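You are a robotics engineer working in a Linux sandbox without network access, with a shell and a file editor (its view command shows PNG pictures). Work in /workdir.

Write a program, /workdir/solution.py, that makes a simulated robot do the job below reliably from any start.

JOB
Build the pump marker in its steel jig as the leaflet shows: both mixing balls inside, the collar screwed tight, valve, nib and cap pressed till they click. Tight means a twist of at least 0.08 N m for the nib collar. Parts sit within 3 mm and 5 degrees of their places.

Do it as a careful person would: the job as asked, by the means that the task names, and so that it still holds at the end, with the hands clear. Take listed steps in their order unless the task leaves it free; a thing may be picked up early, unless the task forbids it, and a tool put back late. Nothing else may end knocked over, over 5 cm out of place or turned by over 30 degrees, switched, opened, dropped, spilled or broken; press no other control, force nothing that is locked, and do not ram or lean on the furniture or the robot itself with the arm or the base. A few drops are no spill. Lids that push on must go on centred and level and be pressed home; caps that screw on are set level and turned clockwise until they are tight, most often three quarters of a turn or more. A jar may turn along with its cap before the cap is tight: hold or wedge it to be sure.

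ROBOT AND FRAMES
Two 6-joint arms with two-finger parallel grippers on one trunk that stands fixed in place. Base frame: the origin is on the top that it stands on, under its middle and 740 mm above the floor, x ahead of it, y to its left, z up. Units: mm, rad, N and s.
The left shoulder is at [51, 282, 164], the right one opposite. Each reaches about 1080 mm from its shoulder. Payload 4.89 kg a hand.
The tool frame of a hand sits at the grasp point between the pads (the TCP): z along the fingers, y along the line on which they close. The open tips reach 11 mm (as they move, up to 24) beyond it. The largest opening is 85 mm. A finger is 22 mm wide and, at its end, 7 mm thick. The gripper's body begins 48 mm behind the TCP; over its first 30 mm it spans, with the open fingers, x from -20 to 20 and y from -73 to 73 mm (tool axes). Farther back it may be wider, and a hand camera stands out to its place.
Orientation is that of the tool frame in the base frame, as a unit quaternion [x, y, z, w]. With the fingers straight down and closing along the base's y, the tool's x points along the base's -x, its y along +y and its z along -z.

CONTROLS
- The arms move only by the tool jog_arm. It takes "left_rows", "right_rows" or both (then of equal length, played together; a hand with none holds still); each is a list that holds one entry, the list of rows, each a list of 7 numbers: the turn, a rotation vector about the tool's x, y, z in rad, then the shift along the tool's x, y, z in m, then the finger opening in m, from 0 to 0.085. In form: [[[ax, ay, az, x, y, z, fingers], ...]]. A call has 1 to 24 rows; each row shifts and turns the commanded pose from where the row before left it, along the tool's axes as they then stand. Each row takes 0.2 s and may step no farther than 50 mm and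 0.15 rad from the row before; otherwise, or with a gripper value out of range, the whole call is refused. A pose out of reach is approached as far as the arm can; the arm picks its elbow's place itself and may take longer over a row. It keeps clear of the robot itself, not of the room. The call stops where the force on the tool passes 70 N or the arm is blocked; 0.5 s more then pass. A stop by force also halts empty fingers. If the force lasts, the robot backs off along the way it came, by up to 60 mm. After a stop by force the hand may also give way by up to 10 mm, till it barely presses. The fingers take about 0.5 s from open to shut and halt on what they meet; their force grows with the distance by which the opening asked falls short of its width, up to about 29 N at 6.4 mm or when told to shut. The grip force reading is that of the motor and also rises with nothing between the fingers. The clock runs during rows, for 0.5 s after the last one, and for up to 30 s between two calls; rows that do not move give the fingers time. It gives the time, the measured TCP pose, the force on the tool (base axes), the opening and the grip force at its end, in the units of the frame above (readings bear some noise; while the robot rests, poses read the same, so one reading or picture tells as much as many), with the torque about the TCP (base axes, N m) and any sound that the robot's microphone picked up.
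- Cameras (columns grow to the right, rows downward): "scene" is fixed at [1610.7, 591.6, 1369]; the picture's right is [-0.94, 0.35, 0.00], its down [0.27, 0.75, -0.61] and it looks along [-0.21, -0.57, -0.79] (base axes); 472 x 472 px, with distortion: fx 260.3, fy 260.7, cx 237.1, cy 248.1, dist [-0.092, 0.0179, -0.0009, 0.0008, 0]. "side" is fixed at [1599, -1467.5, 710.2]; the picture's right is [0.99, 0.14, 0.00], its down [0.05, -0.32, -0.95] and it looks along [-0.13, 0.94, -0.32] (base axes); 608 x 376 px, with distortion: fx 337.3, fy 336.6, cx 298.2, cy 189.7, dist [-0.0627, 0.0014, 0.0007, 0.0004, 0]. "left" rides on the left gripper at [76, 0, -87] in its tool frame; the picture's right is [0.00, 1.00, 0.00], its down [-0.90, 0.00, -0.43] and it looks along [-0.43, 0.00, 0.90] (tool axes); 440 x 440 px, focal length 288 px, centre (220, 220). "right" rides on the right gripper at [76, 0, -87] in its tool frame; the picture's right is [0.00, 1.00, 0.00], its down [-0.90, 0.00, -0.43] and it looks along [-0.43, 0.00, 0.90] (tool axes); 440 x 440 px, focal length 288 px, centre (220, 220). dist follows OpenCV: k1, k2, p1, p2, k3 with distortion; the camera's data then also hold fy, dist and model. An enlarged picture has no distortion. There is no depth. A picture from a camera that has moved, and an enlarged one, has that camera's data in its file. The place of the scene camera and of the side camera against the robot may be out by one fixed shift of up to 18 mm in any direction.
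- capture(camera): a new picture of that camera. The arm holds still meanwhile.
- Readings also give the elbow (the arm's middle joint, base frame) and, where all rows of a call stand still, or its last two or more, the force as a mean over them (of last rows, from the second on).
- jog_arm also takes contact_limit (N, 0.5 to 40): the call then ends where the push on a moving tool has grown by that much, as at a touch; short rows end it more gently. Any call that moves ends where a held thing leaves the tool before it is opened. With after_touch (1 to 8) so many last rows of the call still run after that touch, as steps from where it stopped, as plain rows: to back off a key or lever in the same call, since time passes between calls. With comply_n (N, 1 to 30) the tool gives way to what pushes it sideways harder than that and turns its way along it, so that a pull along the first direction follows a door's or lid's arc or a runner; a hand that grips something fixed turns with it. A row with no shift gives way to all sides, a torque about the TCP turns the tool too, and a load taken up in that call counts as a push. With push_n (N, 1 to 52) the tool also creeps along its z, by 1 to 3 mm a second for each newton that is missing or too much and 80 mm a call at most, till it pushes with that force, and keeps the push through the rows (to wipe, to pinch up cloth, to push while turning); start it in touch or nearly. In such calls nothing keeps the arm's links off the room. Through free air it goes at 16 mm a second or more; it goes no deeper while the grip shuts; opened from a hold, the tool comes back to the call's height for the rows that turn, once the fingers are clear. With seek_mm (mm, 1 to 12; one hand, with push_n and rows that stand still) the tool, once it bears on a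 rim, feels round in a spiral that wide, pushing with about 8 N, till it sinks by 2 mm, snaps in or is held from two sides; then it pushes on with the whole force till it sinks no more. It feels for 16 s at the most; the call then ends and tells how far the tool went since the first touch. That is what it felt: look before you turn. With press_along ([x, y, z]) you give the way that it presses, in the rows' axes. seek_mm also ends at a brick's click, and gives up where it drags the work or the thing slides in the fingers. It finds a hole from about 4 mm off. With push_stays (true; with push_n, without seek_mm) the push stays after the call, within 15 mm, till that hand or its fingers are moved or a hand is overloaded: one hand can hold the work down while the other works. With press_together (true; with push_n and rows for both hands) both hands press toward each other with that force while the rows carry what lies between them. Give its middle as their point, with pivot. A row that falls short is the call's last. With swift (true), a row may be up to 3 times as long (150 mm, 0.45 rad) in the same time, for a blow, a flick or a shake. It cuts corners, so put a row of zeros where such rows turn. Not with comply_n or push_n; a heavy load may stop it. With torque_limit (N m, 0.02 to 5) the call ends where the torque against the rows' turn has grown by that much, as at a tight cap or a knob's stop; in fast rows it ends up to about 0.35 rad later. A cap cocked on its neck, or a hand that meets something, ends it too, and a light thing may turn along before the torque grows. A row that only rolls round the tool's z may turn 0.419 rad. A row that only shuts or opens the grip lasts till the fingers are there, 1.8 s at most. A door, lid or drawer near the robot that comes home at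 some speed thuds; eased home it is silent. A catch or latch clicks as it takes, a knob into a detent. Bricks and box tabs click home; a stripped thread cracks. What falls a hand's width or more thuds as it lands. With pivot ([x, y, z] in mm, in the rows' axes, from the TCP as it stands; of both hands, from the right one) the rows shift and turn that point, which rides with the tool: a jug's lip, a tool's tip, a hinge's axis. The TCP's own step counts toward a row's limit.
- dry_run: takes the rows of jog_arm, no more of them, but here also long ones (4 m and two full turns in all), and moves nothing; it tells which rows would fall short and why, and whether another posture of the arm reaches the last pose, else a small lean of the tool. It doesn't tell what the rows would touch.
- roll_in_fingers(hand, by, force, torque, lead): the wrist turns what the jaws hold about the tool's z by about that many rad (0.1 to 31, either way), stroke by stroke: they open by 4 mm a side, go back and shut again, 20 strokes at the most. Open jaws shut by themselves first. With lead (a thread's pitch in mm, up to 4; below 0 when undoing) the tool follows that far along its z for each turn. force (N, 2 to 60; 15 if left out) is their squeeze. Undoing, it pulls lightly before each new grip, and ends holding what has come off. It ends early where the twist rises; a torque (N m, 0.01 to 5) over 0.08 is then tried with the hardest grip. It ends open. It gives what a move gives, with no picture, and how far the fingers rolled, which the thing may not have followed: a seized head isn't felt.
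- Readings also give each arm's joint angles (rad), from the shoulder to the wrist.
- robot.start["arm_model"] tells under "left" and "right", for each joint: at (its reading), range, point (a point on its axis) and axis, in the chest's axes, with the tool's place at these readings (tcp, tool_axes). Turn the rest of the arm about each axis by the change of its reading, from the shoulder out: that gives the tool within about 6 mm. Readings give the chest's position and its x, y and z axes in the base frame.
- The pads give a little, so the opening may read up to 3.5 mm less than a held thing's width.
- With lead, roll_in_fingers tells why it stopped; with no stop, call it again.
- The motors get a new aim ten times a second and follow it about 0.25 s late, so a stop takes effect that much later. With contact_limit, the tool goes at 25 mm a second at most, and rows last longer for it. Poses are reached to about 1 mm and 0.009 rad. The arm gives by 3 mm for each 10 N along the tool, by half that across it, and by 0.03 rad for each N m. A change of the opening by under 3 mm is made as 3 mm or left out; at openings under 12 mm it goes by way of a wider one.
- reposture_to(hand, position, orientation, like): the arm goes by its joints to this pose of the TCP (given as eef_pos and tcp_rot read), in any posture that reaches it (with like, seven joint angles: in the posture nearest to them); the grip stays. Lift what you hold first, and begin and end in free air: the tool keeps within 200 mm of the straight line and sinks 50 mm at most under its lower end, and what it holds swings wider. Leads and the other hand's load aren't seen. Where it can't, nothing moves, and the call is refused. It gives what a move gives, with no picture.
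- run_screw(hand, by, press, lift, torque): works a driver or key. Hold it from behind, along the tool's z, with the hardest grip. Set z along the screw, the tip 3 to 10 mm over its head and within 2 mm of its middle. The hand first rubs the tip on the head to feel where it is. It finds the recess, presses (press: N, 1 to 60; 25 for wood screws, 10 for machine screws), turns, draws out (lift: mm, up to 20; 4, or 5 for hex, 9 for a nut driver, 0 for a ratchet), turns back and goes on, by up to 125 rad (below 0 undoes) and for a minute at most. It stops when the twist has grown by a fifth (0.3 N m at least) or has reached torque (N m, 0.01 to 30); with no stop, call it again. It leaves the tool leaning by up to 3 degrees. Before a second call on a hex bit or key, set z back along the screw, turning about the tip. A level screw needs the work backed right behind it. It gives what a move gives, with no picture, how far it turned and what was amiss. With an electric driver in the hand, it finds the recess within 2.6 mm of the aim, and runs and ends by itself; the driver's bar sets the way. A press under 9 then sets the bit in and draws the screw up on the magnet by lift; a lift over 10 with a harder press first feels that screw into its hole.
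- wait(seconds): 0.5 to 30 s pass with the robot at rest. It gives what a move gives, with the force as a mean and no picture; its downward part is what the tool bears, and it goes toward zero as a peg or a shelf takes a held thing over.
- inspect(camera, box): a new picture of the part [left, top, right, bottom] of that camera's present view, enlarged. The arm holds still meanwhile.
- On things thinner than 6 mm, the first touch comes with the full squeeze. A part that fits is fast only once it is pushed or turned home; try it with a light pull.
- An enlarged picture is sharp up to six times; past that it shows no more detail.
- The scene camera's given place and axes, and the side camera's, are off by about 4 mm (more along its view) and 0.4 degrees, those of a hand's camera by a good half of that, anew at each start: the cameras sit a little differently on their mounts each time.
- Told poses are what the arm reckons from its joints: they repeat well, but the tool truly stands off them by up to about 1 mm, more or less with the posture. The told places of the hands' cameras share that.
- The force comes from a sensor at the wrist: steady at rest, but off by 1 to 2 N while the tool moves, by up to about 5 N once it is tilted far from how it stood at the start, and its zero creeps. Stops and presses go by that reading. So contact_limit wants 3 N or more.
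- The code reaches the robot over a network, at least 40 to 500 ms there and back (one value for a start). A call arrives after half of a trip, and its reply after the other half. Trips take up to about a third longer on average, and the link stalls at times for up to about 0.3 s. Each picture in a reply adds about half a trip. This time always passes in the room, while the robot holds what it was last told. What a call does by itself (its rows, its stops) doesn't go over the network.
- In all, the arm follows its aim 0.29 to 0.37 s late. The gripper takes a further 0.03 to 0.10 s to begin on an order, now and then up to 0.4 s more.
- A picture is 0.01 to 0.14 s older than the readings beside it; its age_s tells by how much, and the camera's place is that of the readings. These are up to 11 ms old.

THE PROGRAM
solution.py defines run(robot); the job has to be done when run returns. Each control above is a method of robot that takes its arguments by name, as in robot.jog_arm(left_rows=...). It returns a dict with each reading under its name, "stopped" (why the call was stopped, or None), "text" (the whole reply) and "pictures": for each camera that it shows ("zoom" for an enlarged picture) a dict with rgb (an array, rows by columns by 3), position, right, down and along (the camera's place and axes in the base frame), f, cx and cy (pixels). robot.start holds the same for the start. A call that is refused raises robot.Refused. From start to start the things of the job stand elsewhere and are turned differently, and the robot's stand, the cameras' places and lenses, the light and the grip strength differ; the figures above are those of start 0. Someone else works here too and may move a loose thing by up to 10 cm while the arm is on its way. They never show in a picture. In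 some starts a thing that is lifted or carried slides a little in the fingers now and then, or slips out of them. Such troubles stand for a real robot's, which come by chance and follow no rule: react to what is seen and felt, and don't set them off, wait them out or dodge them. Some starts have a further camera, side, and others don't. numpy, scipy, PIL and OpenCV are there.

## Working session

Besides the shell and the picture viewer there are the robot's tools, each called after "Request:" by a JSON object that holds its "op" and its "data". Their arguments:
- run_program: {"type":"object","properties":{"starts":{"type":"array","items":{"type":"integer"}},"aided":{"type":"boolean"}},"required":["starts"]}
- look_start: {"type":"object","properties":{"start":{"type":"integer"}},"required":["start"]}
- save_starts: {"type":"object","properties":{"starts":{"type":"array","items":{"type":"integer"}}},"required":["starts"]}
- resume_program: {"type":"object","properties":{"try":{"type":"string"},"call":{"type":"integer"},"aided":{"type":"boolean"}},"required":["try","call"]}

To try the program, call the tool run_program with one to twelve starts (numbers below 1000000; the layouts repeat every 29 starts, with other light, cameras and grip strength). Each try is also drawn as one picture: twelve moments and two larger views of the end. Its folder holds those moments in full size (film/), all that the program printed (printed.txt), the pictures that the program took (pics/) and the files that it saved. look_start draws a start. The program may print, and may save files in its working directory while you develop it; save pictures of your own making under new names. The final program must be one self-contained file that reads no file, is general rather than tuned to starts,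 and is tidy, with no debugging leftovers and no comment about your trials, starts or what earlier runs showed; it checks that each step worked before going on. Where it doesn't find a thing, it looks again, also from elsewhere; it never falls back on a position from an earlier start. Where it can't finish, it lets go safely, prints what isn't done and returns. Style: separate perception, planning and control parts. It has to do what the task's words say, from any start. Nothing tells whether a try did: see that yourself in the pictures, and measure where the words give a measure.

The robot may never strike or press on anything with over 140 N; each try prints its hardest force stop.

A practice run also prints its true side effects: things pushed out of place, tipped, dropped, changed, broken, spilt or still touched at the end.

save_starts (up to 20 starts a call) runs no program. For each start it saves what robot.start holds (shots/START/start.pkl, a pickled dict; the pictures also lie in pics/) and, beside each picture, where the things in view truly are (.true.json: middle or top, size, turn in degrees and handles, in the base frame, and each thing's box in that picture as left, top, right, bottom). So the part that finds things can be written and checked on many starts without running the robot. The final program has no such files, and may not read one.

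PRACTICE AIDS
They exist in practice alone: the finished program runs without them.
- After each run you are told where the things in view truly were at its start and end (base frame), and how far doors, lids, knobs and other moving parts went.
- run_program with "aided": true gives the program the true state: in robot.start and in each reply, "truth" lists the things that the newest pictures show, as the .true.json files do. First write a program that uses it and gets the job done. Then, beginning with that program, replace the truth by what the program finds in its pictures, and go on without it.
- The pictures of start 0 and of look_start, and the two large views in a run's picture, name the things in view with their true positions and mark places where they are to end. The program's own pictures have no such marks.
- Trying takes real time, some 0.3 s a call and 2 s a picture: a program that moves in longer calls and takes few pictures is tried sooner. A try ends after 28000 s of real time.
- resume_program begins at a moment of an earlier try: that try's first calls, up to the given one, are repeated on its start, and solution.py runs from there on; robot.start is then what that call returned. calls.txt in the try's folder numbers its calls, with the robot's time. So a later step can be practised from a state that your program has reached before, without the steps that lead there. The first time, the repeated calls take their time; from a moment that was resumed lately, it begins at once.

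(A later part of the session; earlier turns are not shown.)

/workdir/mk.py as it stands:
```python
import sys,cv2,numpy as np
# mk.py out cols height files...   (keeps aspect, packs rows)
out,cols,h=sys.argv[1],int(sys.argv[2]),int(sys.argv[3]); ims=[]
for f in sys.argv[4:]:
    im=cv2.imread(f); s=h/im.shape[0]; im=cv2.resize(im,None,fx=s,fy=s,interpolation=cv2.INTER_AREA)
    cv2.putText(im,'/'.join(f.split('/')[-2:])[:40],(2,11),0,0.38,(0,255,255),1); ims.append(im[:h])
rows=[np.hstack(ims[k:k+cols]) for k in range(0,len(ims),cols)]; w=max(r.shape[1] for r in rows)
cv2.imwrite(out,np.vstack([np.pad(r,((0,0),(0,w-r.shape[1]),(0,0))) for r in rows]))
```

```bash
cd /workdir && cat src/57_scout.py; cat dev.py devhooks.py inj1.py t7.py
```

```text
class Scout:
    """Goes and looks, to keep the world up to date. The right hand stands by and watches the stack from the side."""

    SEEN = 0.33

    def __init__(self, robot, arm, world):
        self.arm, self.world = arm, world
        self.watcher = Hand(robot, "right")
        self.camera, self.side_camera = (Camera(hand, [arm, self.watcher], robot.start["pictures"][hand.side])
                                         for hand in (arm, self.watcher))
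        self.tone, self.views, self.wanted = None, [], []

    def begin(self, parts):
        """Finds the jig and the parts, and sets both cameras right by the jig."""
        self.wanted = list(parts)
        self.post_watcher(PARKED)
        for _ in self.surveys():
            if self.world.stack and self.calibrate():
                break
        else:
            raise Missing("the jig is not to be seen")
        for view in self.views:
            view.pose = view.told @ self.camera.correction
        self.take_in()
        self.post_watcher(watching(self.world.stack[0].position + 110 * UP))

    def post_watcher(self, pose):
        if self.watcher.follow([pose]):
            raise Trouble("the right hand did not get to its place")
        self.world.forget(self.world.one(OTHER_HAND))
        self.world.things.append(Thing(OTHER_HAND, self.watcher.pose))

    def visit(self, pose):
        """Goes to a pose if there is a way; tells whether there was."""
        route = self.arm.route_to(pose) if self.arm.room(pose) > 10 else None
        if route is not None:
            self.arm.move(route)
        return route is not None

    def surveys(self):
        """Looks over the bench from more and more places, and yields what shows after each round."""
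        self.views = []
        if self.arm.load is None:
            self.arm.grip(85)
        for stations in SURVEY_ROUNDS:
            self.views += [self.camera.view(box) for pose, boxes in stations if self.visit(pose) for box in boxes]
            if self.views:
                self.tone = self.tone or bench_tone(self.views)
                yield self.take_in()

    def take_in(self):
        """Renews the world from the pictures of the survey."""
        survey, world = Survey(self.views, self.tone), self.world
        for jig in survey.likeliest(JIG, 1):
            if not world.stack:
                world.stack = [Thing(JIG, level_pose(jig))]
            change = inverse(jig.pose) @ world.stack[0].pose
            if np.linalg.norm(change[:3, 3]) > 5 or abs(wrap(bearing(change[:, 0]), math.pi / 3)) > 0.08:
                world.move_stack(level_pose(jig))
        survey.accept(world.stack)
        elsewhere = [thing.shape for thing in world.stack + [self.arm.load] if thing is not None]
        survey.find_parts(list((collections.Counter(self.wanted) - collections.Counter(elsewhere)).elements()))
        world.things = survey.things + [world.one(OTHER_HAND)]
        LOG(" survey", len(self.views), [(t.shape.name, t.position.round().tolist(), round(t.score, 2)) for t in survey.things if t.shape is not RING])  #DEV
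        return survey

    def calibrate(self):
        jig = self.world.stack[0]
        views = [self.camera.view_of(jig.position, 65) for yaw in (-math.pi / 2, 0, math.pi / 2) for slant in (0.0, 0.5)
                 if self.visit(viewpoint(jig.position, 240, yaw, slant))]
        if len(views) < 3:
            return False
        correction, fitted = calibrate(views, jig)
        LOG(" calib", len(views), correction[:3, 3], turn_vector(correction) * 1000, fitted.position, fitted.score)  #DEV
        if fitted.score < self.SEEN:
            return False
        self.camera.correction, jig.pose = correction, fitted.pose
        return True

    def views_of(self, thing, slants):
        if self.arm.load is None and self.arm.opening < 85:
            self.arm.grip(85)
        return [self.camera.view_of(thing.position, thing.shape.reach + 16)
                for pose in close_views(self.world, thing, slants) if self.visit(pose)]

    def look_closely(self, part):
        """Measures how a roughly known part lies; tells whether it is really there."""
        views = []
        for slants in ((0.65, 0.0, -0.65), (-0.95, 0.95)):
            views += self.views_of(part, slants)
            fitted, margin = closer_fit(part, views, self.world.solids(but=part))
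            LOG(" close", part.shape.name, len(views), part.position, "->", fitted.position, fitted.axis, fitted.score, margin)  #DEV
            KEEP("close_" + part.shape.name, views, [fitted])  #DEV
            if fitted.score < self.SEEN:
                return False
            if margin > 0.05:
                break
        part.pose, part.score = grounded(fitted, self.world.one(BOARD)), fitted.score
        return True

    def locate(self, shape):
        """A loose part of this shape, seen closely just now."""
        for part in self.world.loose(shape)[:1]:
            if self.look_closely(part):
                return part
            self.world.forget(part)
        mirages = []
        for survey in self.surveys():
            for part in survey.candidates[shape]:
                self.world.forget(part)
                if all(apart(part.pose, mirage.pose)[0] > 5 for mirage in mirages):
                    self.world.things.append(part)
                    if self.look_closely(part):
                        return part
                    self.world.forget(part)
                    mirages.append(part)
        raise Missing(f"the {shape.name} is not to be seen")

    def look_round(self, part):
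        """Measures the parts that lie close to this one."""
        skin = carry(part.pose, part.shape.coarse_skin)
        for other in self.world.solids(but=part):
            if other.shape in self.wanted and other not in self.world.stack and other.distance(skin).min() < 18:
                self.look_closely(other)

    def track(self, part):
        """Corrects a part's place by a picture from where the hand is; gives how far it had shifted."""
        view = self.camera.view_of(part.position, part.shape.reach + 10)
        fitted = fit_level_shift(part, view, self.world.solids(but=part))
        LOG("   track", fitted.position - part.position, fitted.score, part.score)  #DEV
        KEEP("track_" + part.shape.name, [view], [fitted])  #DEV
        if fitted.score < 0.5 * part.score:
            raise Trouble(f"the {part.shape.name} is no longer where it was")
        distance, part.pose = apart(part.pose, fitted.pose)[0], fitted.pose
        return distance

    def sees_stack(self):
        """Registers the side camera to the stack; tells whether that still stands where it is known."""
        top = self.world.stack_top()
        view = self.side_camera.view_of(self.world.stack[0].position * [1, 1, 0] + UP * top * 0.4, 62 + 0.2 * top)
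        correction, jig = register(view, self.world.stack)
        LOG("  watch", correction[:3, 3], math.degrees(apart(jig.pose, self.world.stack[0].pose)[1]), jig.score)  #DEV
        if jig.score >= self.SEEN:
            self.side_camera.correction = self.side_camera.correction @ correction
            self.world.move_stack(jig.pose)
        return jig.score >= self.SEEN

    def find_stack(self):
        """Measures the stack's place anew from close by; searches the bench if it isn't there."""
        self.arm.withdraw()
        for _ in itertools.chain([None], self.surveys()):
            jig = fit_stack(self.views_of(self.world.stack[0], (0.5, 0.0, -0.5)), self.world.stack)
            LOG("  refit", jig.position - self.world.stack[0].position, jig.score)  #DEV
            if jig.score >= self.SEEN:
                self.world.move_stack(jig.pose)
                self.post_watcher(watching(jig.position + 110 * UP))
                self.side_camera.correction = np.eye(4)
                if self.sees_stack():
                    return
        raise Missing("the jig is not to be seen")

    def watch_stack(self):
        if not self.sees_stack():
            self.find_stack()

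    def measure(self, part, pivot, play, other_poses):
        """Fits a part on or over the stack to both cameras; also corrects the stack's place.

        It may have moved about `pivot` by `play`, or be near one of other_poses(part, pivot, stack, views).
        """
        top = self.world.stack_top()
        low, high = min(top - 25, part.foot[2]), max(part.top[2], top)
        middle = self.world.stack[0].position * [1, 1, 0] + UP * (low + high) / 2
        near, far = (camera.view_of(middle, (high - low) / 2 + 8) for camera in (self.camera, self.side_camera))
        stack = self.world.stack
        best = fit_on_stack(part, pivot, play, stack, near, far)
        for pose in other_poses(part, pivot, stack, [near, far]):
            if max(np.divide(apart(pose, best.part.pose), (1.5, 0.04))) > 1:
                other = fit_on_stack(Thing(part.shape, pose), pivot, play, stack, near, far)
                best = other if other.evidence > 1.15 * max(best.evidence, 0) + 2 else best
        KEEP("measure_" + part.shape.name, [near, far], [best.part] + stack, best.offset)  #DEV
        if best.stack_evidence < -10:
            raise Trouble("the stack is no longer where it was")
        self.world.move_stack(shift(*best.offset[:2]) @ self.world.stack[0].pose)
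        self.side_camera.correction = inverse(far.told) @ shift(*best.offset[:2]) @ far.pose
        return best

    def measure_load(self):
        """Measures how the part now sits in the fingers, over the stack."""
        part = self.arm.carried()
        if part.shape is NIB:
            part.shape = NIB.squeezed(self.arm.load.pose[1, :3], self.arm.width + 0.2)
        part = self.measure(part, self.arm.pose @ shift(z=16), [2.5, 0.3, 2.5, 0.01, 0.05, 0.01], slid_poses).part
        if part.score < 0.3:
            raise Trouble(f"the {part.shape.name} is not to be seen in the fingers")
        self.arm.load.pose = centred(inverse(self.arm.pose) @ part.pose)

    def measure_top(self, part):
        """How a part, not counted to the stack yet, sits on top of it; None if it isn't there."""
        seen = self.measure(part, part.pose, [1.5, 1.5, 2.0, 0.03, 0.03, 0.03], perched_poses)
        return seen.part if seen.part.score >= self.SEEN and seen.evidence > 20 else None

    def balls_inside(self):
        barrel = self.world.stack[1]
        self.arm.grip(85)
        for yaw in (-0.7, 0.0, -1.4, 0.7):
            if self.visit(viewpoint(barrel.top, 170, yaw, 0.0)):
                view = self.camera.view_of(barrel.top, 20)
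                KEEP("bore", [view], [barrel])  #DEV
                return count_balls(view, barrel)
        raise Trouble("there is no room to look into the barrel")
import glob,pickle,json,sys,time,os
for _f in sorted(glob.glob('/workdir/src/*.py')): exec(compile(open(_f).read(),_f,'exec'))
from mont import mont
np.set_printoptions(suppress=True,precision=3,linewidth=200)
exec(open('/workdir/devlib.py').read())


import pickle, time, os
_T0=time.time()
def NOW(): return round(time.time()-_T0)
def LOG(*a):
    with open('log.txt','a') as f: print(*[np.round(x,2).tolist() if isinstance(x,(np.ndarray,float,np.floating)) else x for x in a],file=f)
def draw(view,shape,pose,hidden=(),im=None,col=(255,255,0)):
    im=view.rgb.copy() if im is None else im
    _,px,_=Sight(view,shape,hidden).outline(inverse(view.pose)@pose,max(0.8,4*(inverse(view.pose)@pose)[2,3]/view.f))
    for u in px: cv2.circle(im,(int(u[0]*16),int(u[1]*16)),10,col,-1,cv2.LINE_AA,4)
    return im
_N=[0]
def KEEP(name,views,things,off=None):
    ims=[]
    for i,v in enumerate(views):
        im=v.rgb.copy(); P=[t.pose for t in things]
        if off is not None: P=[P[0]]+[shift(*off)@p for p in P[1:]] if i==0 else [shift(*-off)@P[0]]+P[1:]
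        T=[Thing(t.shape,p) for t,p in zip(things,P)]
        for k,t in enumerate(T): im=draw(v,t.shape,t.pose,[o for o in T if o is not t],im,(0,255,255) if k else (255,255,0))
        ims.append(im)
    _N[0]+=1
    if ims:
        cv2.imwrite('k%03d_%s.jpg'%(_N[0],name),np.hstack(ims)[...,::-1])
        pickle.dump(([(cv2.imencode('.png',v.rgb)[1],v.told,v.pose,v.f,v.centre,(v.hands,v.limbs)) for v in views],[(t.shape.name,t.pose) for t in things]),open('k%03d.pkl'%_N[0],'wb'))
    LOG('      k%03d'%_N[0])
def TRUTH(b,part=None):
    T=b.arm.reply.get('truth')
    if not T: return ''
    if part is None: return [(t['name'].split()[-1],t['centre'],t['tilt']) for t in T]
    return [(t['centre'],t['tilt'],'est',part.position.round(1).tolist()) for t in T if t['name'].split()[-1]==part.shape.name]
def DUMP(name,world,*data):
    _N[0]+=1
    pickle.dump(([(t.shape.name,t.pose,t.score,t in world.stack) for t in world.things],data),open('w%03d_%s.pkl'%(_N[0],name),'wb'))
    LOG('      w%03d'%_N[0])


# fault injection (dev only)
_once=set()
def once(k):
    if k in _once: return False
    _once.add(k); return True
_place=Builder.place
def place(self,step):
    d={'valve':(5,-4,0.0),'collar':(-14,11,0.2),'nib':(45,-50,0.4)}.get(step.shape.name)
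    if d and once(step.shape.name):
        j=self.world.stack[0].pose; LOG('INJECT',d)
        self.world.move_stack(shift(d[0],d[1])@j@spin(d[2]))
    return _place(self,step)
Builder.place=place
_roll=Arm.roll; _twist=Arm.twist
def roll(self,a,l,t):
    r=_roll(self,a,l,t); LOG('roll',a,r,self.width,self.pose[:3,3])
    if once('roll'): _once.add('fake'); LOG('INJECT bind'); return r[0],True
    return r
def twist(self,t):
    if 'fake' in _once: _once.remove('fake'); return True
    return _twist(self,t)
Arm.roll=roll; Arm.twist=twist
exec(open('dev.py').read())
cv2.setNumThreads(1); SHAPES['ring']=RING
STEPS=[(BARREL,6,8),(BALL,101,6),(BALL,101,6),(VALVE,100.5,1.5),(COLLAR,97.6,3),(NIB,122,3),(CAP,111.5,8)]
FINAL={BARREL:6,VALVE:92.8,COLLAR:91.5,NIB:120.8,CAP:110.5}
def world(s):
    W=World(); W.things=[Thing(SHAPES[n],p) for n,p in pickle.load(open('v/f%d.pkl'%s,'rb'))]
    if s==125: W.things.append(Thing(BALL,shift(246,184,6)))
    if s==144: W.things.append(Thing(BALL,shift(191,232,6)))
    for t in W.things:
        if isinstance(t.shape,Shape) and t.shape is not RING:
            sk=carry(t.pose,t.shape.skin(1.5)[0]); t.pose=raised(t.pose,np.clip((ground_level(W.one(BOARD),sk)-sk[:,2]).max(),-2,2))

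    W.things.append(Thing(OTHER_HAND,watching(W.one(JIG).position+UP*110))); return W
if __name__=='__main__':
  for s in [int(a) for a in sys.argv[1:]]:
    W=world(s); jig=W.one(JIG); out=str(s); t0=time.time()
    for S,foot,early in STEPS:
        part=W.one(S); goal=Goal(jig.pose@shift(z=foot+S.length/2-15),early)
        m=plan_grasp(W,part,[goal])
        for k in range(3):
            if m is not None or S is BALL: break
            t1=time.time(); rg=plan_regrasp(W,part,[goal])
            if rg is None: break
            r=plan_release(W,S,inverse(rg[0].pose)@part.pose,rg[0].width,[rg[1]],[part]); part.pose=rg[1].pose
            out+=' |RE %.0f/%.0f t%.0f az%.0f %s %.0fs'%(math.degrees(angle_between(rg[0].pose[:3,2],-UP)),math.degrees(angle_between(r.pose[:3,2],-UP)),math.degrees(angle_between(part.axis,UP)),math.degrees(bearing(part.axis)),(part.position-W.one(BOARD).position).round(),time.time()-t1)
            m=plan_grasp(W,part,[goal])
        if m is None: out+=' |%s NONE t%.0f %s'%(S.name[:3],math.degrees(angle_between(part.axis,UP)),part.position.round())
        else:
            r=plan_release(W,S,inverse(m.pose)@part.pose,m.width,[goal],[part])
            out+=' |%s %.0f/%.0f'%(S.name[:3],math.degrees(angle_between(m.pose[:3,2],-UP)),math.degrees(angle_between(r.pose[:3,2],-UP)))
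        W.things.remove(part)
        if S is not BALL: W.things.append(Thing(S,jig.pose@shift(z=FINAL[S]+S.length/2-15)))
    print(out,'%.0fs'%(time.time()-t0),flush=True)
```

```bash
cd /workdir && grep -n -A22 "STEP valve" runs/063_start309/log.txt | cut -c1-220 | head -80; grep -n "down\|pushed\|press \|pressed\|  top" runs/063_start309/log.txt | cut -c1-200 | head -70; cat devlib.py; cat sub.py
```

```text
92:STEP valve pressed in 292.0 273
93- close valve 3 [489.58, 129.9, 19.22] -> [489.4, 129.87, 19.06] [-0.0, -0.0, 1.0] 0.64 0.34
94-      k025
95-  take valve [489.36, 129.83, 48.0] [0.0, 0.0, -1.0] [-0.97, 0.26, -0.0] 14.9 32.9 False
96-   track [0.23, -0.08, 0.0] 0.67 0.64
97-      k026
98-   track [-0.11, 0.16, 0.0] 0.62 0.64
99-      k027
100-   track [-0.03, -0.26, 0.0] 0.59 0.64
101-      k028
102-  lift [[489.0, 130.0, 88.0], [458.0, 35.0, 88.0]]
103-  watch [0.02, -0.1, -0.07] 0.11 0.46
104-     fit valve [0.2, 0.22, 0.48] [-0.02, 0.33, 0.0] off [0.16, 0.17, -0.04] [-0.05, 0.04, -0.06] -0.0 [0.6, 0.47, 0.46, 0.37, 0.46, 0.58] 89 463
105-      others [(142, [1.0, -0.0, 13.0], 1), (141, [1.0, 0.0, 13.0], 1), (141, [1.0, 0.0, 13.0], 0), (140, [1.0, -0.0, 13.0], 1)]
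106-     fit valve [-0.82, 0.27, -0.92] [-0.33, 6.32, -0.03] off [0.14, 0.18, -0.01] [-0.08, -0.03, 0.02] -0.0 [0.36, 0.24, 0.47, 0.37, 0.45, 0.59] 17 466
107-      k029
108-   line [0.47, -0.33] 144.25 [-0.45, -0.44] [([431.0, -45.0, 156.0], 1, 'est', [430.4, -45.4, 155.4])]
109-     fit valve [-0.02, 0.04, -0.06] [-0.06, -0.21, 0.0] off [-0.36, -0.3, 0.28] [-0.01, 0.06, -0.12] -0.0 [0.64, 0.44, 0.53, 0.37, 0.44, 0.58] 93 458
110-      others [(144, [0.0, 0.0, 12.0], 2), (144, [0.0, 0.0, 12.0], 1), (143, [1.0, 0.0, 12.0], 0), (143, [0.0, -0.0, 12.0], 1)]
111-     fit valve [-0.03, 0.22, 0.88] [-0.07, -0.62, 0.02] off [-0.36, -0.38, 0.09] [-0.03, 0.05, -0.16] 0.0 [0.27, 0.24, 0.54, 0.36, 0.44, 0.58] 1 458
112-      k030
113-   line [0.09, -0.34] 110.63 [0.1, -0.16] [([431.0, -45.0, 122.0], 0, 'est', [429.8, -45.7, 121.8])]
114-    ! stopped in row 7 (left hand): the force on the tool changed by as much as was asked; the commanded pose now lies on the row's line, as far along as the tool got [] [430.01, -46.28, 142.18] [0.0, -0.7, 0.2] 14.8
27:   down True [0.03, -0.25, 5.98] [0.5, -0.4, 0.5] [([430.0, -45.0, 56.0], 0, 'est', [430.2, -45.8, 55.5])]
32:  top barrel [0.32, 0.14, 5.86] [0.01, -0.2] 0.54 [([430.0, -45.0, 56.0], 0, 'est', [430.2, -45.2, 55.4])]
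59:   down False [0.07, 0.29, 104.31] [0.2, -0.4, -0.1] [([577.0, 233.0, 6.0], 0, 'est', [429.9, -44.9, 110.3]), ([431.0, -45.0, 110.0], 1, 'est', [429.9, -44.9, 110.3])]
86:   down False [0.34, 0.1, 103.32] [0.1, -0.5, -0.1] [([431.0, -45.0, 109.0], 1, 'est', [430.2, -45.1, 109.3]), ([430.0, -45.0, 16.0], 1, 'est', [430.2, -45.1, 109.3])]
92:STEP valve pressed in 292.0 273
115:   down True [0.29, -0.44, 102.34] [0.0, -0.7, 0.2] [([431.0, -45.0, 113.0], 0, 'est', [430.0, -45.8, 113.5])]
116:   pushed 102.14 [-0.2, -0.6, 0.2]
154:   down True [-0.35, -0.47, 101.15] [5.0, 0.0, -1.6] [([430.0, -45.0, 113.0], 1, 'est', [429.2, -45.0, 112.4])]
155:   pushed 101.61 [4.9, 0.0, -1.7]
160:  top valve [-0.08, 0.2, 103.67] [0.18, 1.03] 0.57 [([430.0, -44.0, 115.0], 1, 'est', [429.6, -44.3, 114.9])]
162:    press 124.65 2.8
163:    press 124.05 5.6
164:    press 123.25 7.6
165:    press 122.95 8.5
166:    press 121.05 8.8
167:    press 120.65 11.6
168:    press 120.35 13.7
169:    press 119.85 15.9
170:    press 119.35 18.2
171:    press 118.95 20.7
172:    press 118.65 22.4
174:    press 114.85 20.7
175:  pressed 92.35 92.8 heard: snap 23.5
199:   down True [-0.1, 0.48, 105.8] [6.8, 0.0, -2.4] [([430.0, -44.0, 129.0], 0, 'est', [430.3, -44.3, 128.3])]
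200:   pushed 103.12 [6.2, 0.0, -2.9]
202:   down again 97.24 [6.5, -0.6, -1.5]
207:  top collar [0.02, 0.01, 97.53] [0.02, 0.0] 0.56 [([430.0, -45.0, 120.0], 0, 'est', [429.7, -44.9, 120.0])]
221:  top collar [-0.03, -0.16, 91.85] [-0.02, 0.07] 0.56 [([430.0, -45.0, 114.0], 0, 'est', [429.5, -45.2, 114.3])]
222:STEP nib pressed in 695.6 724
250:   down False [0.33, 0.07, 122.04] [-1.7, -0.8, 1.2] [([431.0, -45.0, 138.0], 1, 'est', [430.0, -45.1, 138.0])]
255:  top nib [0.36, 0.01, 122.29] [-0.31, -0.46] 0.78 [([430.0, -45.0, 138.0], 0, 'est', [429.8, -45.0, 138.3])]
257:    press 153.76 2.8
258:    press 153.56 7.2
259:    press 153.46 9.4
260:    press 153.36 13.8
262:    press 152.26 14.2
263:  pressed 120.26 120.8 heard: snap 18.1
264:STEP cap pressed on 798.5 842
287:   down True [0.99, 0.48, 111.55] [4.5, 0.2, 0.0] [([431.0, -44.0, 136.0], 0, 'est', [430.9, -44.1, 135.5])]
292:  top cap [0.07, -0.06, 112.22] [0.01, -0.15] 0.7 [([430.0, -45.0, 136.0], 0, 'est', [429.6, -45.2, 136.2])]
294:    press 159.33 4.6
295:    press 159.23 6.7
296:    press 159.13 9.4
297:    press 158.93 13.1
298:    press 158.83 15.4
299:    press 158.73 17.3
301:    press 157.73 20.3
302:  pressed 109.63 110.5 heard: snap 22.5

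import pickle,time
SHAPES={'jig':JIG,'barrel':BARREL,'ball':BALL,'valve':VALVE,'collar':COLLAR,'nib':NIB,'cap':CAP,'board':BOARD,'leaflet':LEAFLET}
def shape_of(t): return SHAPES.get(t['name'].split()[-1])
def draw(view,shape,pose,hidden=(),im=None,col=(255,255,0)):
    im=view.rgb.copy() if im is None else im
    _,px,_=Sight(view,shape,hidden).outline(inverse(view.pose)@pose,max(0.8,3*(inverse(view.pose)@pose)[2,3]/view.f))
    for u in px: cv2.circle(im,(int(u[0]*16),int(u[1]*16)),10,col,-1,cv2.LINE_AA,4)
    return im
def LOG(*a):
    with open('log.txt','a') as f: print(*[np.round(x,2).tolist() if isinstance(x,(np.ndarray,float,np.floating)) else x for x in a],file=f)
def load_data(start):
    import glob
    L,data,T=pickle.load(open(sorted(glob.glob('/workdir/runs/*_start%d/data.pkl'%start))[-1],'rb')); out=[]
    for tag,png,told,f,c,hands in data:
        v=View(dict(rgb=cv2.imdecode(png,1),right=told[:3,0],down=told[:3,1],along=told[:3,2],position=told[:3,3],f=f,cx=c[0]+.5,cy=c[1]+.5),hands=hands)
        out.append((tag,v))
    return L,out
def load_k(path):
    V,T=pickle.load(open(path,'rb')); out=[]
    for png,told,pose,f,c,hands in V:
        hands,limbs=hands if isinstance(hands,tuple) else (hands,None)
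        v=View(dict(rgb=cv2.imdecode(png,1),right=told[:3,0],down=told[:3,1],along=told[:3,2],position=told[:3,3],f=f,cx=c[0]+.5,cy=c[1]+.5),hands=hands,limbs=limbs); v.pose=pose; out.append(v)
    return out,[Thing(SHAPES[n],p) for n,p in T]
def LOG(*a): print(*[np.round(x,2).tolist() if isinstance(x,(np.ndarray,float,np.floating)) else x for x in a])
def load_w(path):
    T,data=pickle.load(open(path,'rb')); w=World(); S=dict(SHAPES,**{s.name:s for s in (BOARD,LEAFLET,OTHER_HAND,RING,JIG)})
    for n,p,sc,st in T:
        w.things.append(Thing(S[n],p,sc))
        if st: w.stack.append(w.things[-1])
    w.stack.sort(key=lambda t:t.position[2])
    return w,data
def DUMP(*a): pass
def sub(p,a,b):
    import glob
    p=glob.glob('/workdir/src/%s*'%p)[0]
    s=open(p).read(); assert s.count(a)>=1,(p,a); open(p,'w').write(s.replace(a,b))
def rep(p,a,b,new):
    import glob
    p=glob.glob('/workdir/src/%s*'%p)[0]
    s=open(p).read(); i=s.index(a); j=s.index(b,i) if b else len(s); open(p,'w').write(s[:i]+new+s[j:])
```

```bash
cd /workdir && for d in runs/061_start*; do echo $d; awk '/STEP valve/,/STEP collar/' $d/log.txt | grep "   down\|pushed\|    press\|pressed\|  top\|heard" | cut -c1-150 | tr '\n' ';' | sed 's/  */ /g' | cut -c1-900; echo; done
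```

```text
runs/061_start150
STEP valve pressed in 243.0 433; down True [0.08, 0.27, 101.01] [-0.1, -0.1, 0.1] [([522.0, -70.0, 113.0], 0, 'est', [522.9, -69.8, 112.2])]; pushed 100.71 [0.2, -0.1, 0.2]; top valve [-0.04, 0.09, 101.22] [0.01, 0.21] 0.57 [([522.0, -71.0, 112.0], 1, 'est', [522.8, -69.8, 112.4])]; press 123.45 1.7; press 123.35 4.8; press 122.25 6.2; press 121.85 7.5; press 121.15 9.6; press 120.65 11.6; press 120.15 13.4; press 119.65 15.8; press 117.05 14.4; ! None ['heard: snap'] [523.29, -70.25, 139.11] [-0.8, 0.7, 15.1] 0.0; press 115.45 14.6; pressed 92.95 92.8 heard: snap 16.5;

runs/061_start160
STEP valve pressed in 265.8 410; down True [0.61, 0.28, 101.35] [-0.1, 0.7, 0.5] [([477.0, -107.0, 112.0], 0, 'est', [476.9, -106.7, 112.6])]; pushed 100.03 [-0.1, 0.9, 0.4]; top valve [0.06, 0.29, 100.06] [0.1, -0.61] 0.58 [([477.0, -107.0, 111.0], 0, 'est', [476.2, -106.9, 111.3])]; press 120.9 3.0; press 120.8 5.9; press 120.4 8.9; press 120.0 10.3; press 119.7 11.3; press 117.1 10.7; ! None ['heard: snap'] [475.79, -107.34, 139.26] [-0.3, 0.0, 10.6] 0.0; press 115.6 10.7; pressed 93.1 92.8 heard: snap 13.3;

runs/061_start174
STEP valve pressed in 255.7 431; down True [0.79, 0.42, 100.61] [-0.1, -0.6, -0.2] [([484.0, -121.0, 112.0], 2, 'est', [485.1, -120.9, 111.8])]; pushed 99.51 [0.2, -0.6, 0.5]; top valve [-0.06, 0.09, 99.65] [0.77, 1.33] 0.6 [([484.0, -121.0, 111.0], 2, 'est', [484.8, -120.5, 110.8])]; press 121.73 2.3; press 121.73 4.4; press 121.13 7.4; press 120.63 9.2; press 120.33 9.9; press 117.53 9.4; ! None ['heard: snap'] [485.72, -120.98, 140.49] [-0.4, -0.6, 9.0] 0.0; press 116.83 9.2; pressed 93.63 92.8 heard: snap 11.7;

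runs/061_start175
STEP valve pressed in 218.8 367; down True [-0.11, 0.03, 100.5] [-0.2, 0.1, -0.7] [([446.0, 65.0, 112.0], 0, 'est', [445.7, 65.9, 111.7])]; pushed 100.3 [-0.1, 0.8, -0.5]; top valve [-0.1, -0.21, 99.64] [-0.49, -0.26] 0.63 [([446.0, 65.0, 111.0], 1, 'est', [445.8, 65.7, 110.8])]; press 121.1 1.5; press 121.1 5.1; press 120.2 7.4; press 120.0 9.3; press 119.2 11.2; press 117.6 11.1; ! None ['heard: snap'] [446.54, 65.56, 139.66] [-0.5, 0.5, 11.3] 0.0; press 116.0 11.1; pressed 92.8 92.8 heard: snap 12.2;

runs/061_start176
STEP valve pressed in 279.9 445; down True [0.08, 0.15, 102.17] [-1.2, -0.9, -0.6] [([398.0, -116.0, 113.0], 0, 'est', [398.3, -116.1, 113.4])]; pushed 101.78 [-1.1, -1.2, -0.2]; top valve [-0.28, 0.19, 101.7] [0.01, 0.28] 0.62 [([397.0, -116.0, 113.0], 1, 'est', [397.6, -115.6, 112.9])]; press 123.84 1.8; press 123.74 3.9; press 121.84 4.5; press 121.64 6.0; press 121.04 9.5; press 120.54 11.8; press 120.14 14.4; press 119.74 16.4; press 119.14 18.6; ! None ['heard: snap'] [398.53, -116.13, 139.1] [-1.2, 0.6, 15.7] 0.0; press 115.44 14.5; pressed 93.04 92.8 heard: snap 17.5;

runs/061_start177
STEP valve pressed in 274.8 433; down True [-0.28, -0.08, 102.13] [0.5, 0.4, 0.4] [([477.0, 4.0, 113.0], 1, 'est', [476.3, 4.0, 113.3])]; pushed 101.83 [0.5, 0.9, 0.8]; top valve [-0.39, 0.07, 101.93] [-0.55, -0.65] 0.63 [([477.0, 4.0, 113.0], 1, 'est', [475.9, 3.7, 113.1])]; press 123.43 1.8; press 123.33 6.2; press 121.43 5.1; press 120.93 7.5; press 120.93 8.2; press 120.23 11.3; press 119.73 14.3; press 119.13 15.8; press 117.93 12.3; ! None ['heard: snap'] [476.7, 3.0, 138.69] [-0.6, 0.5, 14.1] 0.0; press 115.03 13.5; pressed 92.63 92.8 heard: snap 17.6;

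runs/061_start178
STEP valve pressed in 320.7 520; down True [-0.39, -0.21, 100.86] [-0.1, 0.1, 1.5] [([423.0, -56.0, 112.0], 0, 'est', [421.4, -55.0, 112.1])]; pushed 100.9 [-0.4, -0.2, 1.7]; top valve [-0.05, 0.06, 100.87] [0.26, -0.56] 0.64 [([423.0, -56.0, 112.0], 0, 'est', [421.6, -55.4, 112.1])]; press 121.81 0.3; press 121.31 4.3; press 120.91 6.0; press 120.21 8.2; press 119.61 10.0; press 119.21 11.2; press 117.41 8.8; ! None ['heard: snap'] [422.75, -56.41, 138.57] [-1.4, 1.4, 9.4] 0.0; press 114.91 9.6; pressed 92.41 92.8 heard: snap 10.4;

runs/061_start179
STEP valve pressed in 259.2 398; down True [-0.01, -0.3, 101.37] [0.6, -0.3, 1.4] [([522.0, -71.0, 113.0], 0, 'est', [522.0, -70.5, 112.6])]; pushed 100.87 [0.6, 0.1, 0.8]; top valve [0.01, -0.03, 101.18] [-0.02, -0.15] 0.6 [([522.0, -71.0, 112.0], 0, 'est', [522.0, -70.1, 112.4])]; press 121.96 -0.1; press 121.76 3.6; press 121.46 5.5; press 120.96 7.2; press 120.26 9.3; press 119.56 10.8; press 119.06 13.3; press 116.86 11.4; ! None ['heard: snap'] [522.88, -70.59, 139.02] [-0.2, 0.7, 12.3] 0.0; press 115.36 11.6; pressed 92.66 92.8 heard: snap 13.9;

runs/061_start180
STEP valve pressed in 261.1 402; down True [0.36, -0.36, 101.97] [0.1, 0.2, 0.8] [([535.0, -46.0, 113.0], 0, 'est', [534.7, -46.3, 113.2])]; pushed 101.57 [0.1, 0.5, 1.0]; top valve [-0.01, -0.03, 101.65] [-0.34, -0.1] 0.58 [([535.0, -46.0, 113.0], 0, 'est', [534.2, -45.8, 112.8])]; press 123.32 2.2; press 123.32 5.0; press 121.82 5.9; press 121.32 8.5; press 120.72 9.9; press 120.32 12.1; press 119.82 14.4; press 119.42 16.7; press 118.82 19.2; ! None ['heard: snap'] [534.86, -46.02, 139.19] [-0.4, 0.4, 14.6] 0.0; press 115.52 14.8; pressed 92.62 92.8 heard: snap 17.3;

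runs/061_start181
STEP valve pressed in 243.2 413; down True [0.54, -0.67, 101.85] [1.1, 1.1, 0.8] [([548.0, -69.0, 113.0], 1, 'est', [547.5, -69.7, 113.0])]; pushed 101.55 [1.1, 0.9, 1.2]; top valve [-0.01, 0.06, 101.48] [-0.43, -0.3] 0.62 [([547.0, -68.0, 113.0], 1, 'est', [546.7, -69.4, 112.7])]; press 124.94 2.9; press 124.74 6.2; press 123.04 5.0; press 122.54 7.6; press 121.94 9.3; press 121.44 11.5; press 120.94 14.1; press 120.54 16.6; press 120.24 18.3; ! None ['heard: snap'] [546.93, -69.52, 140.41] [1.1, 2.2, 15.5] 0.0; press 116.74 14.2; pressed 93.84 92.8 heard: snap 17.5;

runs/061_start182
STEP valve pressed in 281.1 454; down True [0.21, -0.17, 100.97] [0.2, 0.0, 0.5] [([489.0, -88.0, 112.0], 0, 'est', [488.3, -87.9, 112.2])]; pushed 100.77 [0.0, -0.1, 1.1]; top valve [-0.3, 0.02, 101.1] [-0.11, -0.09] 0.6 [([489.0, -88.0, 112.0], 0, 'est', [488.0, -87.7, 112.3])]; press 122.09 0.2; press 121.89 4.0; press 121.49 5.7; press 120.89 8.4; press 120.39 9.9; press 119.89 12.3; press 119.39 14.4; press 118.89 16.5; ! None ['heard: snap'] [489.13, -88.15, 139.45] [-0.8, 1.8, 12.5] 0.0; press 115.79 12.6; pressed 92.69 92.8 heard: snap 15.2;

runs/061_start183
STEP valve pressed in 274.5 436; down True [0.27, 0.27, 101.93] [-0.5, 0.7, 1.4] [([423.0, -92.0, 113.0], 1, 'est', [423.2, -92.2, 113.1])]; pushed 101.55 [-1.0, 0.9, 2.8]; top valve [-0.11, 0.19, 102.14] [1.05, -0.19] 0.59 [([423.0, -92.0, 113.0], 1, 'est', [423.3, -92.7, 113.3])]; press 124.13 3.8; press 123.73 6.8; press 123.33 8.3; press 121.33 7.4; press 121.23 9.1; press 120.73 12.6; press 120.23 15.1; press 119.83 16.6; press 119.43 19.4; press 118.83 21.3; ! None ['heard: snap'] [424.88, -93.63, 139.19] [-1.0, 1.7, 16.9] 0.0; press 115.53 17.1; pressed 92.83 92.8 heard: snap 19.3;
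```

```bash
cd /workdir && ls runs/062_start309 runs/062_start309/pics | head -20; sed -n 1,400p runs/062_start309/calls.txt | sed -n 185,215p | cut -c1-200; cat runs/062_start309/pics/195_zoom.json; ls runs/063_start309 | head -60; sed -n 1,80p src/20_fit.py
```

```text
runs/062_start309:
calls.txt
film
film.png
pics
printed.txt
solution.py

runs/062_start309/pics:
000_left.json
000_left.png
000_right.json
000_right.png
000_scene.json
000_scene.png
000_side.json
000_side.png
005_zoom.json
005_zoom.png
006_zoom.json
185 409.1 s inspect
186 412.1 s jog_arm
187 412.4 s inspect
188 413.0 s inspect
189 415.3 s jog_arm
190 415.7 s inspect
191 416.2 s inspect
192 422.5 s jog_arm
193 424.5 s jog_arm
194 424.9 s capture
195 433.5 s jog_arm
196 433.9 s inspect
197 434.4 s inspect
198 437.4 s jog_arm
199 437.7 s inspect
200 438.3 s inspect
201 444.5 s jog_arm
202 446.6 s jog_arm
203 446.9 s inspect
204 447.5 s inspect
205 456.5 s jog_arm
206 456.9 s inspect
207 457.4 s inspect
208 459.9 s jog_arm
209 460.3 s inspect
210 460.9 s inspect
211 467.1 s jog_arm
212 470.6 s jog_arm
213 470.9 s inspect
214 471.5 s inspect
215 474.2 s jog_arm
{"position": [371.4, 4.1, 270.4], "right": [0.6471, 0.7624, 0.002], "down": [0.6857, -0.5831, 0.4356], "along": [0.3333, -0.2805, -0.9001], "f": 1376.6, "cx": 210.4, "cy": 239.1, "age_s": 0.088}calls.txt
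film
film.png
k001.pkl
k001_close_barrel.jpg
k002.pkl
k002_track_barrel.jpg
k003.pkl
k003_track_barrel.jpg
k004.pkl
k004_track_barrel.jpg
k005.pkl
k005_measure_barrel.jpg
k006.pkl
k006_measure_barrel.jpg
k007.pkl
k007_measure_barrel.jpg
k008.pkl
k008_close_ball.jpg
k009.pkl
k009_close_cap.jpg
k010.pkl
k010_close_valve.jpg
k011.pkl
k011_track_ball.jpg
k012.pkl
k012_track_ball.jpg
k013.pkl
k013_track_ball.jpg
k014.pkl
k014_measure_ball.jpg
k015.pkl
k015_measure_ball.jpg
k016.pkl
k016_bore.jpg
k017.pkl
k017_close_ball.jpg
k018.pkl
k018_track_ball.jpg
k019.pkl
k019_track_ball.jpg
k020.pkl
k020_track_ball.jpg
k021.pkl
k021_measure_ball.jpg
k022.pkl
k022_measure_ball.jpg
k023.pkl
k023_bore.jpg
k024.pkl
k024_bore.jpg
k025.pkl
k025_close_valve.jpg
k026.pkl
k026_track_valve.jpg
k027.pkl
k027_track_valve.jpg
k028.pkl
k028_track_valve.jpg
k029.pkl


# ======================================================================================================
# Perception
# ======================================================================================================

def hand_hides(pose, opening, eye, points):
    """Which of the points a hand hides from an eye. Its body is rounder than the boxes that hold it."""
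    eye = carry(inverse(pose), eye)
    outwards = np.array([[-1.0], [1.0]])
    boxes = np.vstack([finger_boxes(opening) + 0.4 * outwards, np.array(BODY_BOXES + [WRIST_BOX]) - 3.0 * outwards])
    boxes = boxes[box_distance(eye, boxes[:, 0], boxes[:, 1]) > 11]
    rays = carry(inverse(pose), points) - eye + 1e-9
    hidden = np.zeros(len(points), bool)
    for low, high in boxes:
        first, second = (low - eye) / rays, (high - eye) / rays
        enter, leave = np.minimum(first, second).max(axis=1), np.maximum(first, second).min(axis=1)
        hidden |= (enter < leave) & (enter < 1) & (leave > 0)
    return hidden


def limbs_hide(centres, radii, eye, points):
    """Which of the points an arm, given as balls, hides from an eye."""
    rays, offsets = unit(points - eye), centres - eye
    along = offsets @ rays.T
    beside = (offsets ** 2).sum(axis=1, keepdims=True) - along ** 2
    before = (along > 0) & (along < np.linalg.norm(points - eye, axis=1))
    return (before & (beside < (radii[:, None] + 10) ** 2)).any(axis=0)


class View:
    """One picture with the pose of its camera (x right, y down, z along the view).

    `hands` are the pose and the opening of each hand that may be in the picture, `limbs` the other arm, if that may.
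    """

    def __init__(self, picture, correction=np.eye(4), hands=(), limbs=None):
        self.hands, self.limbs = hands, limbs
        self.rgb = np.ascontiguousarray(picture["rgb"][..., :3])
        axes = np.column_stack([picture["right"], picture["down"], picture["along"]])
        self.told = frame(Rotation.from_matrix(axes).as_matrix(), picture["position"])
        self.pose = self.told @ correction
        self.f = float(picture["f"])
        self.centre = np.array([picture["cx"], picture["cy"]], float) - 0.5
        self.size = np.array(self.rgb.shape[1::-1])
        self._tensors = {}

    @property
    def eye(self):
        return self.pose[:3, 3]

    def pixels(self, local):
        return self.centre + self.f * local[..., :2] / np.maximum(local[..., 2:], 1e-3)

    def project(self, points):
        return self.pixels(carry(inverse(self.pose), points))

    def inside(self, pixels, margin=0):
        return np.all((pixels >= margin) & (pixels <= self.size - 1 - margin), axis=-1)

    def shows(self, point):
        return bool(self.inside(self.project(point), 8) and not self.behind_hands(point[None])[0])

    def reduced(self, factor):
        """The same view with pixels about `factor` times as large."""
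        small = copy.copy(self)
        small.size = np.round(self.size / factor).astype(int)
        small.rgb = cv2.resize(self.rgb.astype(np.float32), tuple(map(int, small.size)), interpolation=cv2.INTER_AREA)
        small.f = self.f * small.size[0] / self.size[0]
        small.centre = (self.centre + 0.5) * small.size / self.size - 0.5
        return small

    def on_level(self, pixels, z):
        """Where the rays of these pixels meet the level plane at height z."""
        pixels = np.asarray(pixels, float)
        rays = np.concatenate([(pixels - self.centre) / self.f, np.ones_like(pixels[..., :1])], axis=-1)
        rays = rays @ self.pose[:3, :3].T
        return self.eye + rays * (z - self.eye[2]) / np.minimum(rays[..., 2:], -1e-3)

    def behind_hands(self, points):
```

```bash
cd /workdir && ls runs/062_start309/pics/*zoom.png | sed -n 90,140p | xargs -n1 basename | tr '\n' ' '; python3 mk.py v/a.jpg 4 330 runs/062_start309/pics/{195,196,210,211}_zoom.png; sed -n 80,190p src/20_fit.py
```

```text
242_zoom.png 243_zoom.png 245_zoom.png 246_zoom.png 250_zoom.png 251_zoom.png 253_zoom.png 254_zoom.png 257_zoom.png 258_zoom.png 260_zoom.png 261_zoom.png 263_zoom.png 264_zoom.png 267_zoom.png 268_zoom.png 273_zoom.png 274_zoom.png 276_zoom.png 277_zoom.png 281_zoom.png 282_zoom.png 284_zoom.png 285_zoom.png 287_zoom.png 288_zoom.png 291_zoom.png 292_zoom.png 295_zoom.png 296_zoom.png 299_zoom.png 300_zoom.png 302_zoom.png 303_zoom.png 305_zoom.png 306_zoom.png 308_zoom.png 309_zoom.png 315_zoom.png 316_zoom.png 318_zoom.png 319_zoom.png 322_zoom.png 323_zoom.png 326_zoom.png 327_zoom.png 329_zoom.png 330_zoom.png 333_zoom.png 334_zoom.png 336_zoom.png     def behind_hands(self, points):
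        """Which points (base frame) a hand hides."""
        hidden = limbs_hide(*self.limbs, self.eye, points) if self.limbs else np.zeros(len(points), bool)
        for pose, opening in self.hands:
            hidden |= hand_hides(pose, opening, self.eye, points)
        return hidden

    def tensor(self, blur):
        """Colour gradient tensor (xx, xy, yy) per pixel, in units of the picture's own grain."""
        if blur not in self._tensors:
            smooth = cv2.GaussianBlur(np.log(self.rgb.astype(np.float32) + 25), (0, 0), blur)
            gx, gy = cv2.Sobel(smooth, cv2.CV_32F, 1, 0) / 8, cv2.Sobel(smooth, cv2.CV_32F, 0, 1) / 8
            tensor = np.dstack([(gx * gx).sum(axis=2), (gx * gy).sum(axis=2), (gy * gy).sum(axis=2)])
            grain = float(np.median(tensor[..., 0] + tensor[..., 2]))
            self._tensors[blur] = tensor / (6 * grain + (0.02 / blur) ** 2)
        return self._tensors[blur]

    def edges_across(self, pixels, normals, reach, blur):
        """Edges along each normal: their offsets in pixels and their strengths (0 to 1, 0 where there is none)."""
        step = max(1.0, 0.8 * blur)
        offsets = np.arange(-math.ceil(reach / step) - 1, math.ceil(reach / step) + 2) * step
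        grid = (pixels[:, None] + normals[:, None] * offsets[None, :, None]).astype(np.float32)
        tensor = cv2.remap(self.tensor(blur), grid[..., 0], grid[..., 1], cv2.INTER_LINEAR)
        nx, ny = normals[:, :1], normals[:, 1:]
        across = np.maximum(tensor[..., 0] * nx * nx + 2 * tensor[..., 1] * nx * ny + tensor[..., 2] * ny * ny, 0)
        along = np.maximum(tensor[..., 0] + tensor[..., 2] - across, 0)
        slope = np.sqrt(across)
        before, here, after = slope[:, :-2], slope[:, 1:-1], slope[:, 2:]
        peak = (here > before) & (here >= after)
        fraction = np.where(peak, 0.5 * (after - before) / np.maximum(2 * here - before - after, 1e-9), 0)
        square = across[:, 1:-1]
        return offsets[1:-1] + fraction * step, peak * square / (square + 1 + 8 * along[:, 1:-1])


@dataclass
class Sight:
    """A shape as one view shows it, behind the hands and the other things that may cover it."""
    view: View
    shape: Shape
    others: tuple = ()
    seen: float = 0.0       # the length of the edges that were in sight when last asked

    STEPS = np.cumsum(np.minimum(0.8 * 1.15 ** np.arange(45), 4.0))

    def hidden(self, points):
        """Which points (base frame) the camera can't see."""
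        covered = self.view.behind_hands(points)
        rays = unit(self.view.eye - points)
        for thing in self.others:
            offsets = thing.position - points
            near = np.linalg.norm(np.cross(offsets, rays), axis=1) < thing.shape.reach
            if near.any():
                marched = points[near, None] + rays[near, None] * self.STEPS[:, None]
                covered[near] |= thing.distance(marched).min(axis=1) < -0.3
        return covered

    def outline(self, local_pose, gap):
        """The shape's edge points in sight, with their pixels and normals in the picture."""
        eye = inverse(local_pose)[:3, 3]
        points, tangents = self.shape.edges(eye, gap)
        local = carry(local_pose, points)
        pixels = self.view.pixels(local)
        run = self.view.pixels(carry(local_pose, points + 0.01 * tangents)) - pixels
        keep = self.view.inside(pixels, 3) & (np.linalg.norm(run, axis=1) > 0.003 * self.view.f / local[:, 2])
        keep &= ~self.hidden(carry(self.view.pose, local))
        self.seen = gap * keep.sum()
        return points[keep], pixels[keep], unit(run[keep][:, ::-1] * [1, -1])


def fit_edges(sights, place, spread, widths, start=None, samples=60, worth=math.inf):
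    """Fits numbers x so that the shapes' edges lie on the pictures' edges.

    place(x) gives each sight's shape in its camera's frame, `spread` is how far each number is expected to
    lie from zero, and `widths` are the search widths in mm, coarse to fine. The points of one sight err together,
    so they count as `worth` points at most. Returns x and, for each sight, the share of its edge points that
    found an edge.
    """
    spread = np.asarray(spread, float)
    x = np.zeros(len(spread)) if start is None else np.array(start, float)
    deltas = np.diag(np.minimum(spread, 1.0) * 1e-3)
    shares = [0.0] * len(sights)
    for width in widths:
        poses, moved = place(x), [place(x + delta) for delta in deltas]
        blocks = []
        for i, sight in enumerate(sights):
            scale = sight.view.f / max(poses[i][2, 3], 30.0)
            points, pixels, normals = sight.outline(poses[i], 2 * math.pi * sight.shape.reach / samples)
            if len(points) < 4:
                shares[i] = 0.0
                continue
            sigma = max(width * scale, 0.8)
            blur = 1.0 if sigma < 6 else 2.0
            offsets, strengths = sight.view.edges_across(pixels, normals, 3 * sigma, blur)
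            slopes = np.column_stack([((sight.view.pixels(carry(other[i], points)) - pixels) * normals).sum(axis=1)
                                      for other in moved]) / np.diag(deltas)
            blocks.append((i, offsets / sigma, strengths, slopes / sigma))
        step = np.zeros(len(x))
        for _ in range(5):
            matrix, pull = np.diag(1 / spread ** 2), -(x + step) / spread ** 2
            for i, offsets, strengths, slopes in blocks:
                misses = offsets - (slopes @ step)[:, None]
                votes = strengths * np.exp(-0.5 * misses ** 2)
                total = votes.sum(axis=1)
                weight = min(1.0, worth / len(total)) / (total + 0.15)
                matrix = matrix + slopes.T @ (slopes * (total * weight)[:, None])
                pull = pull + slopes.T @ ((votes * misses).sum(axis=1) * weight)
                shares[i] = float(votes.max(axis=1).mean())
            step += np.linalg.solve(matrix, pull)
        x = x + step
    return x, shares
```

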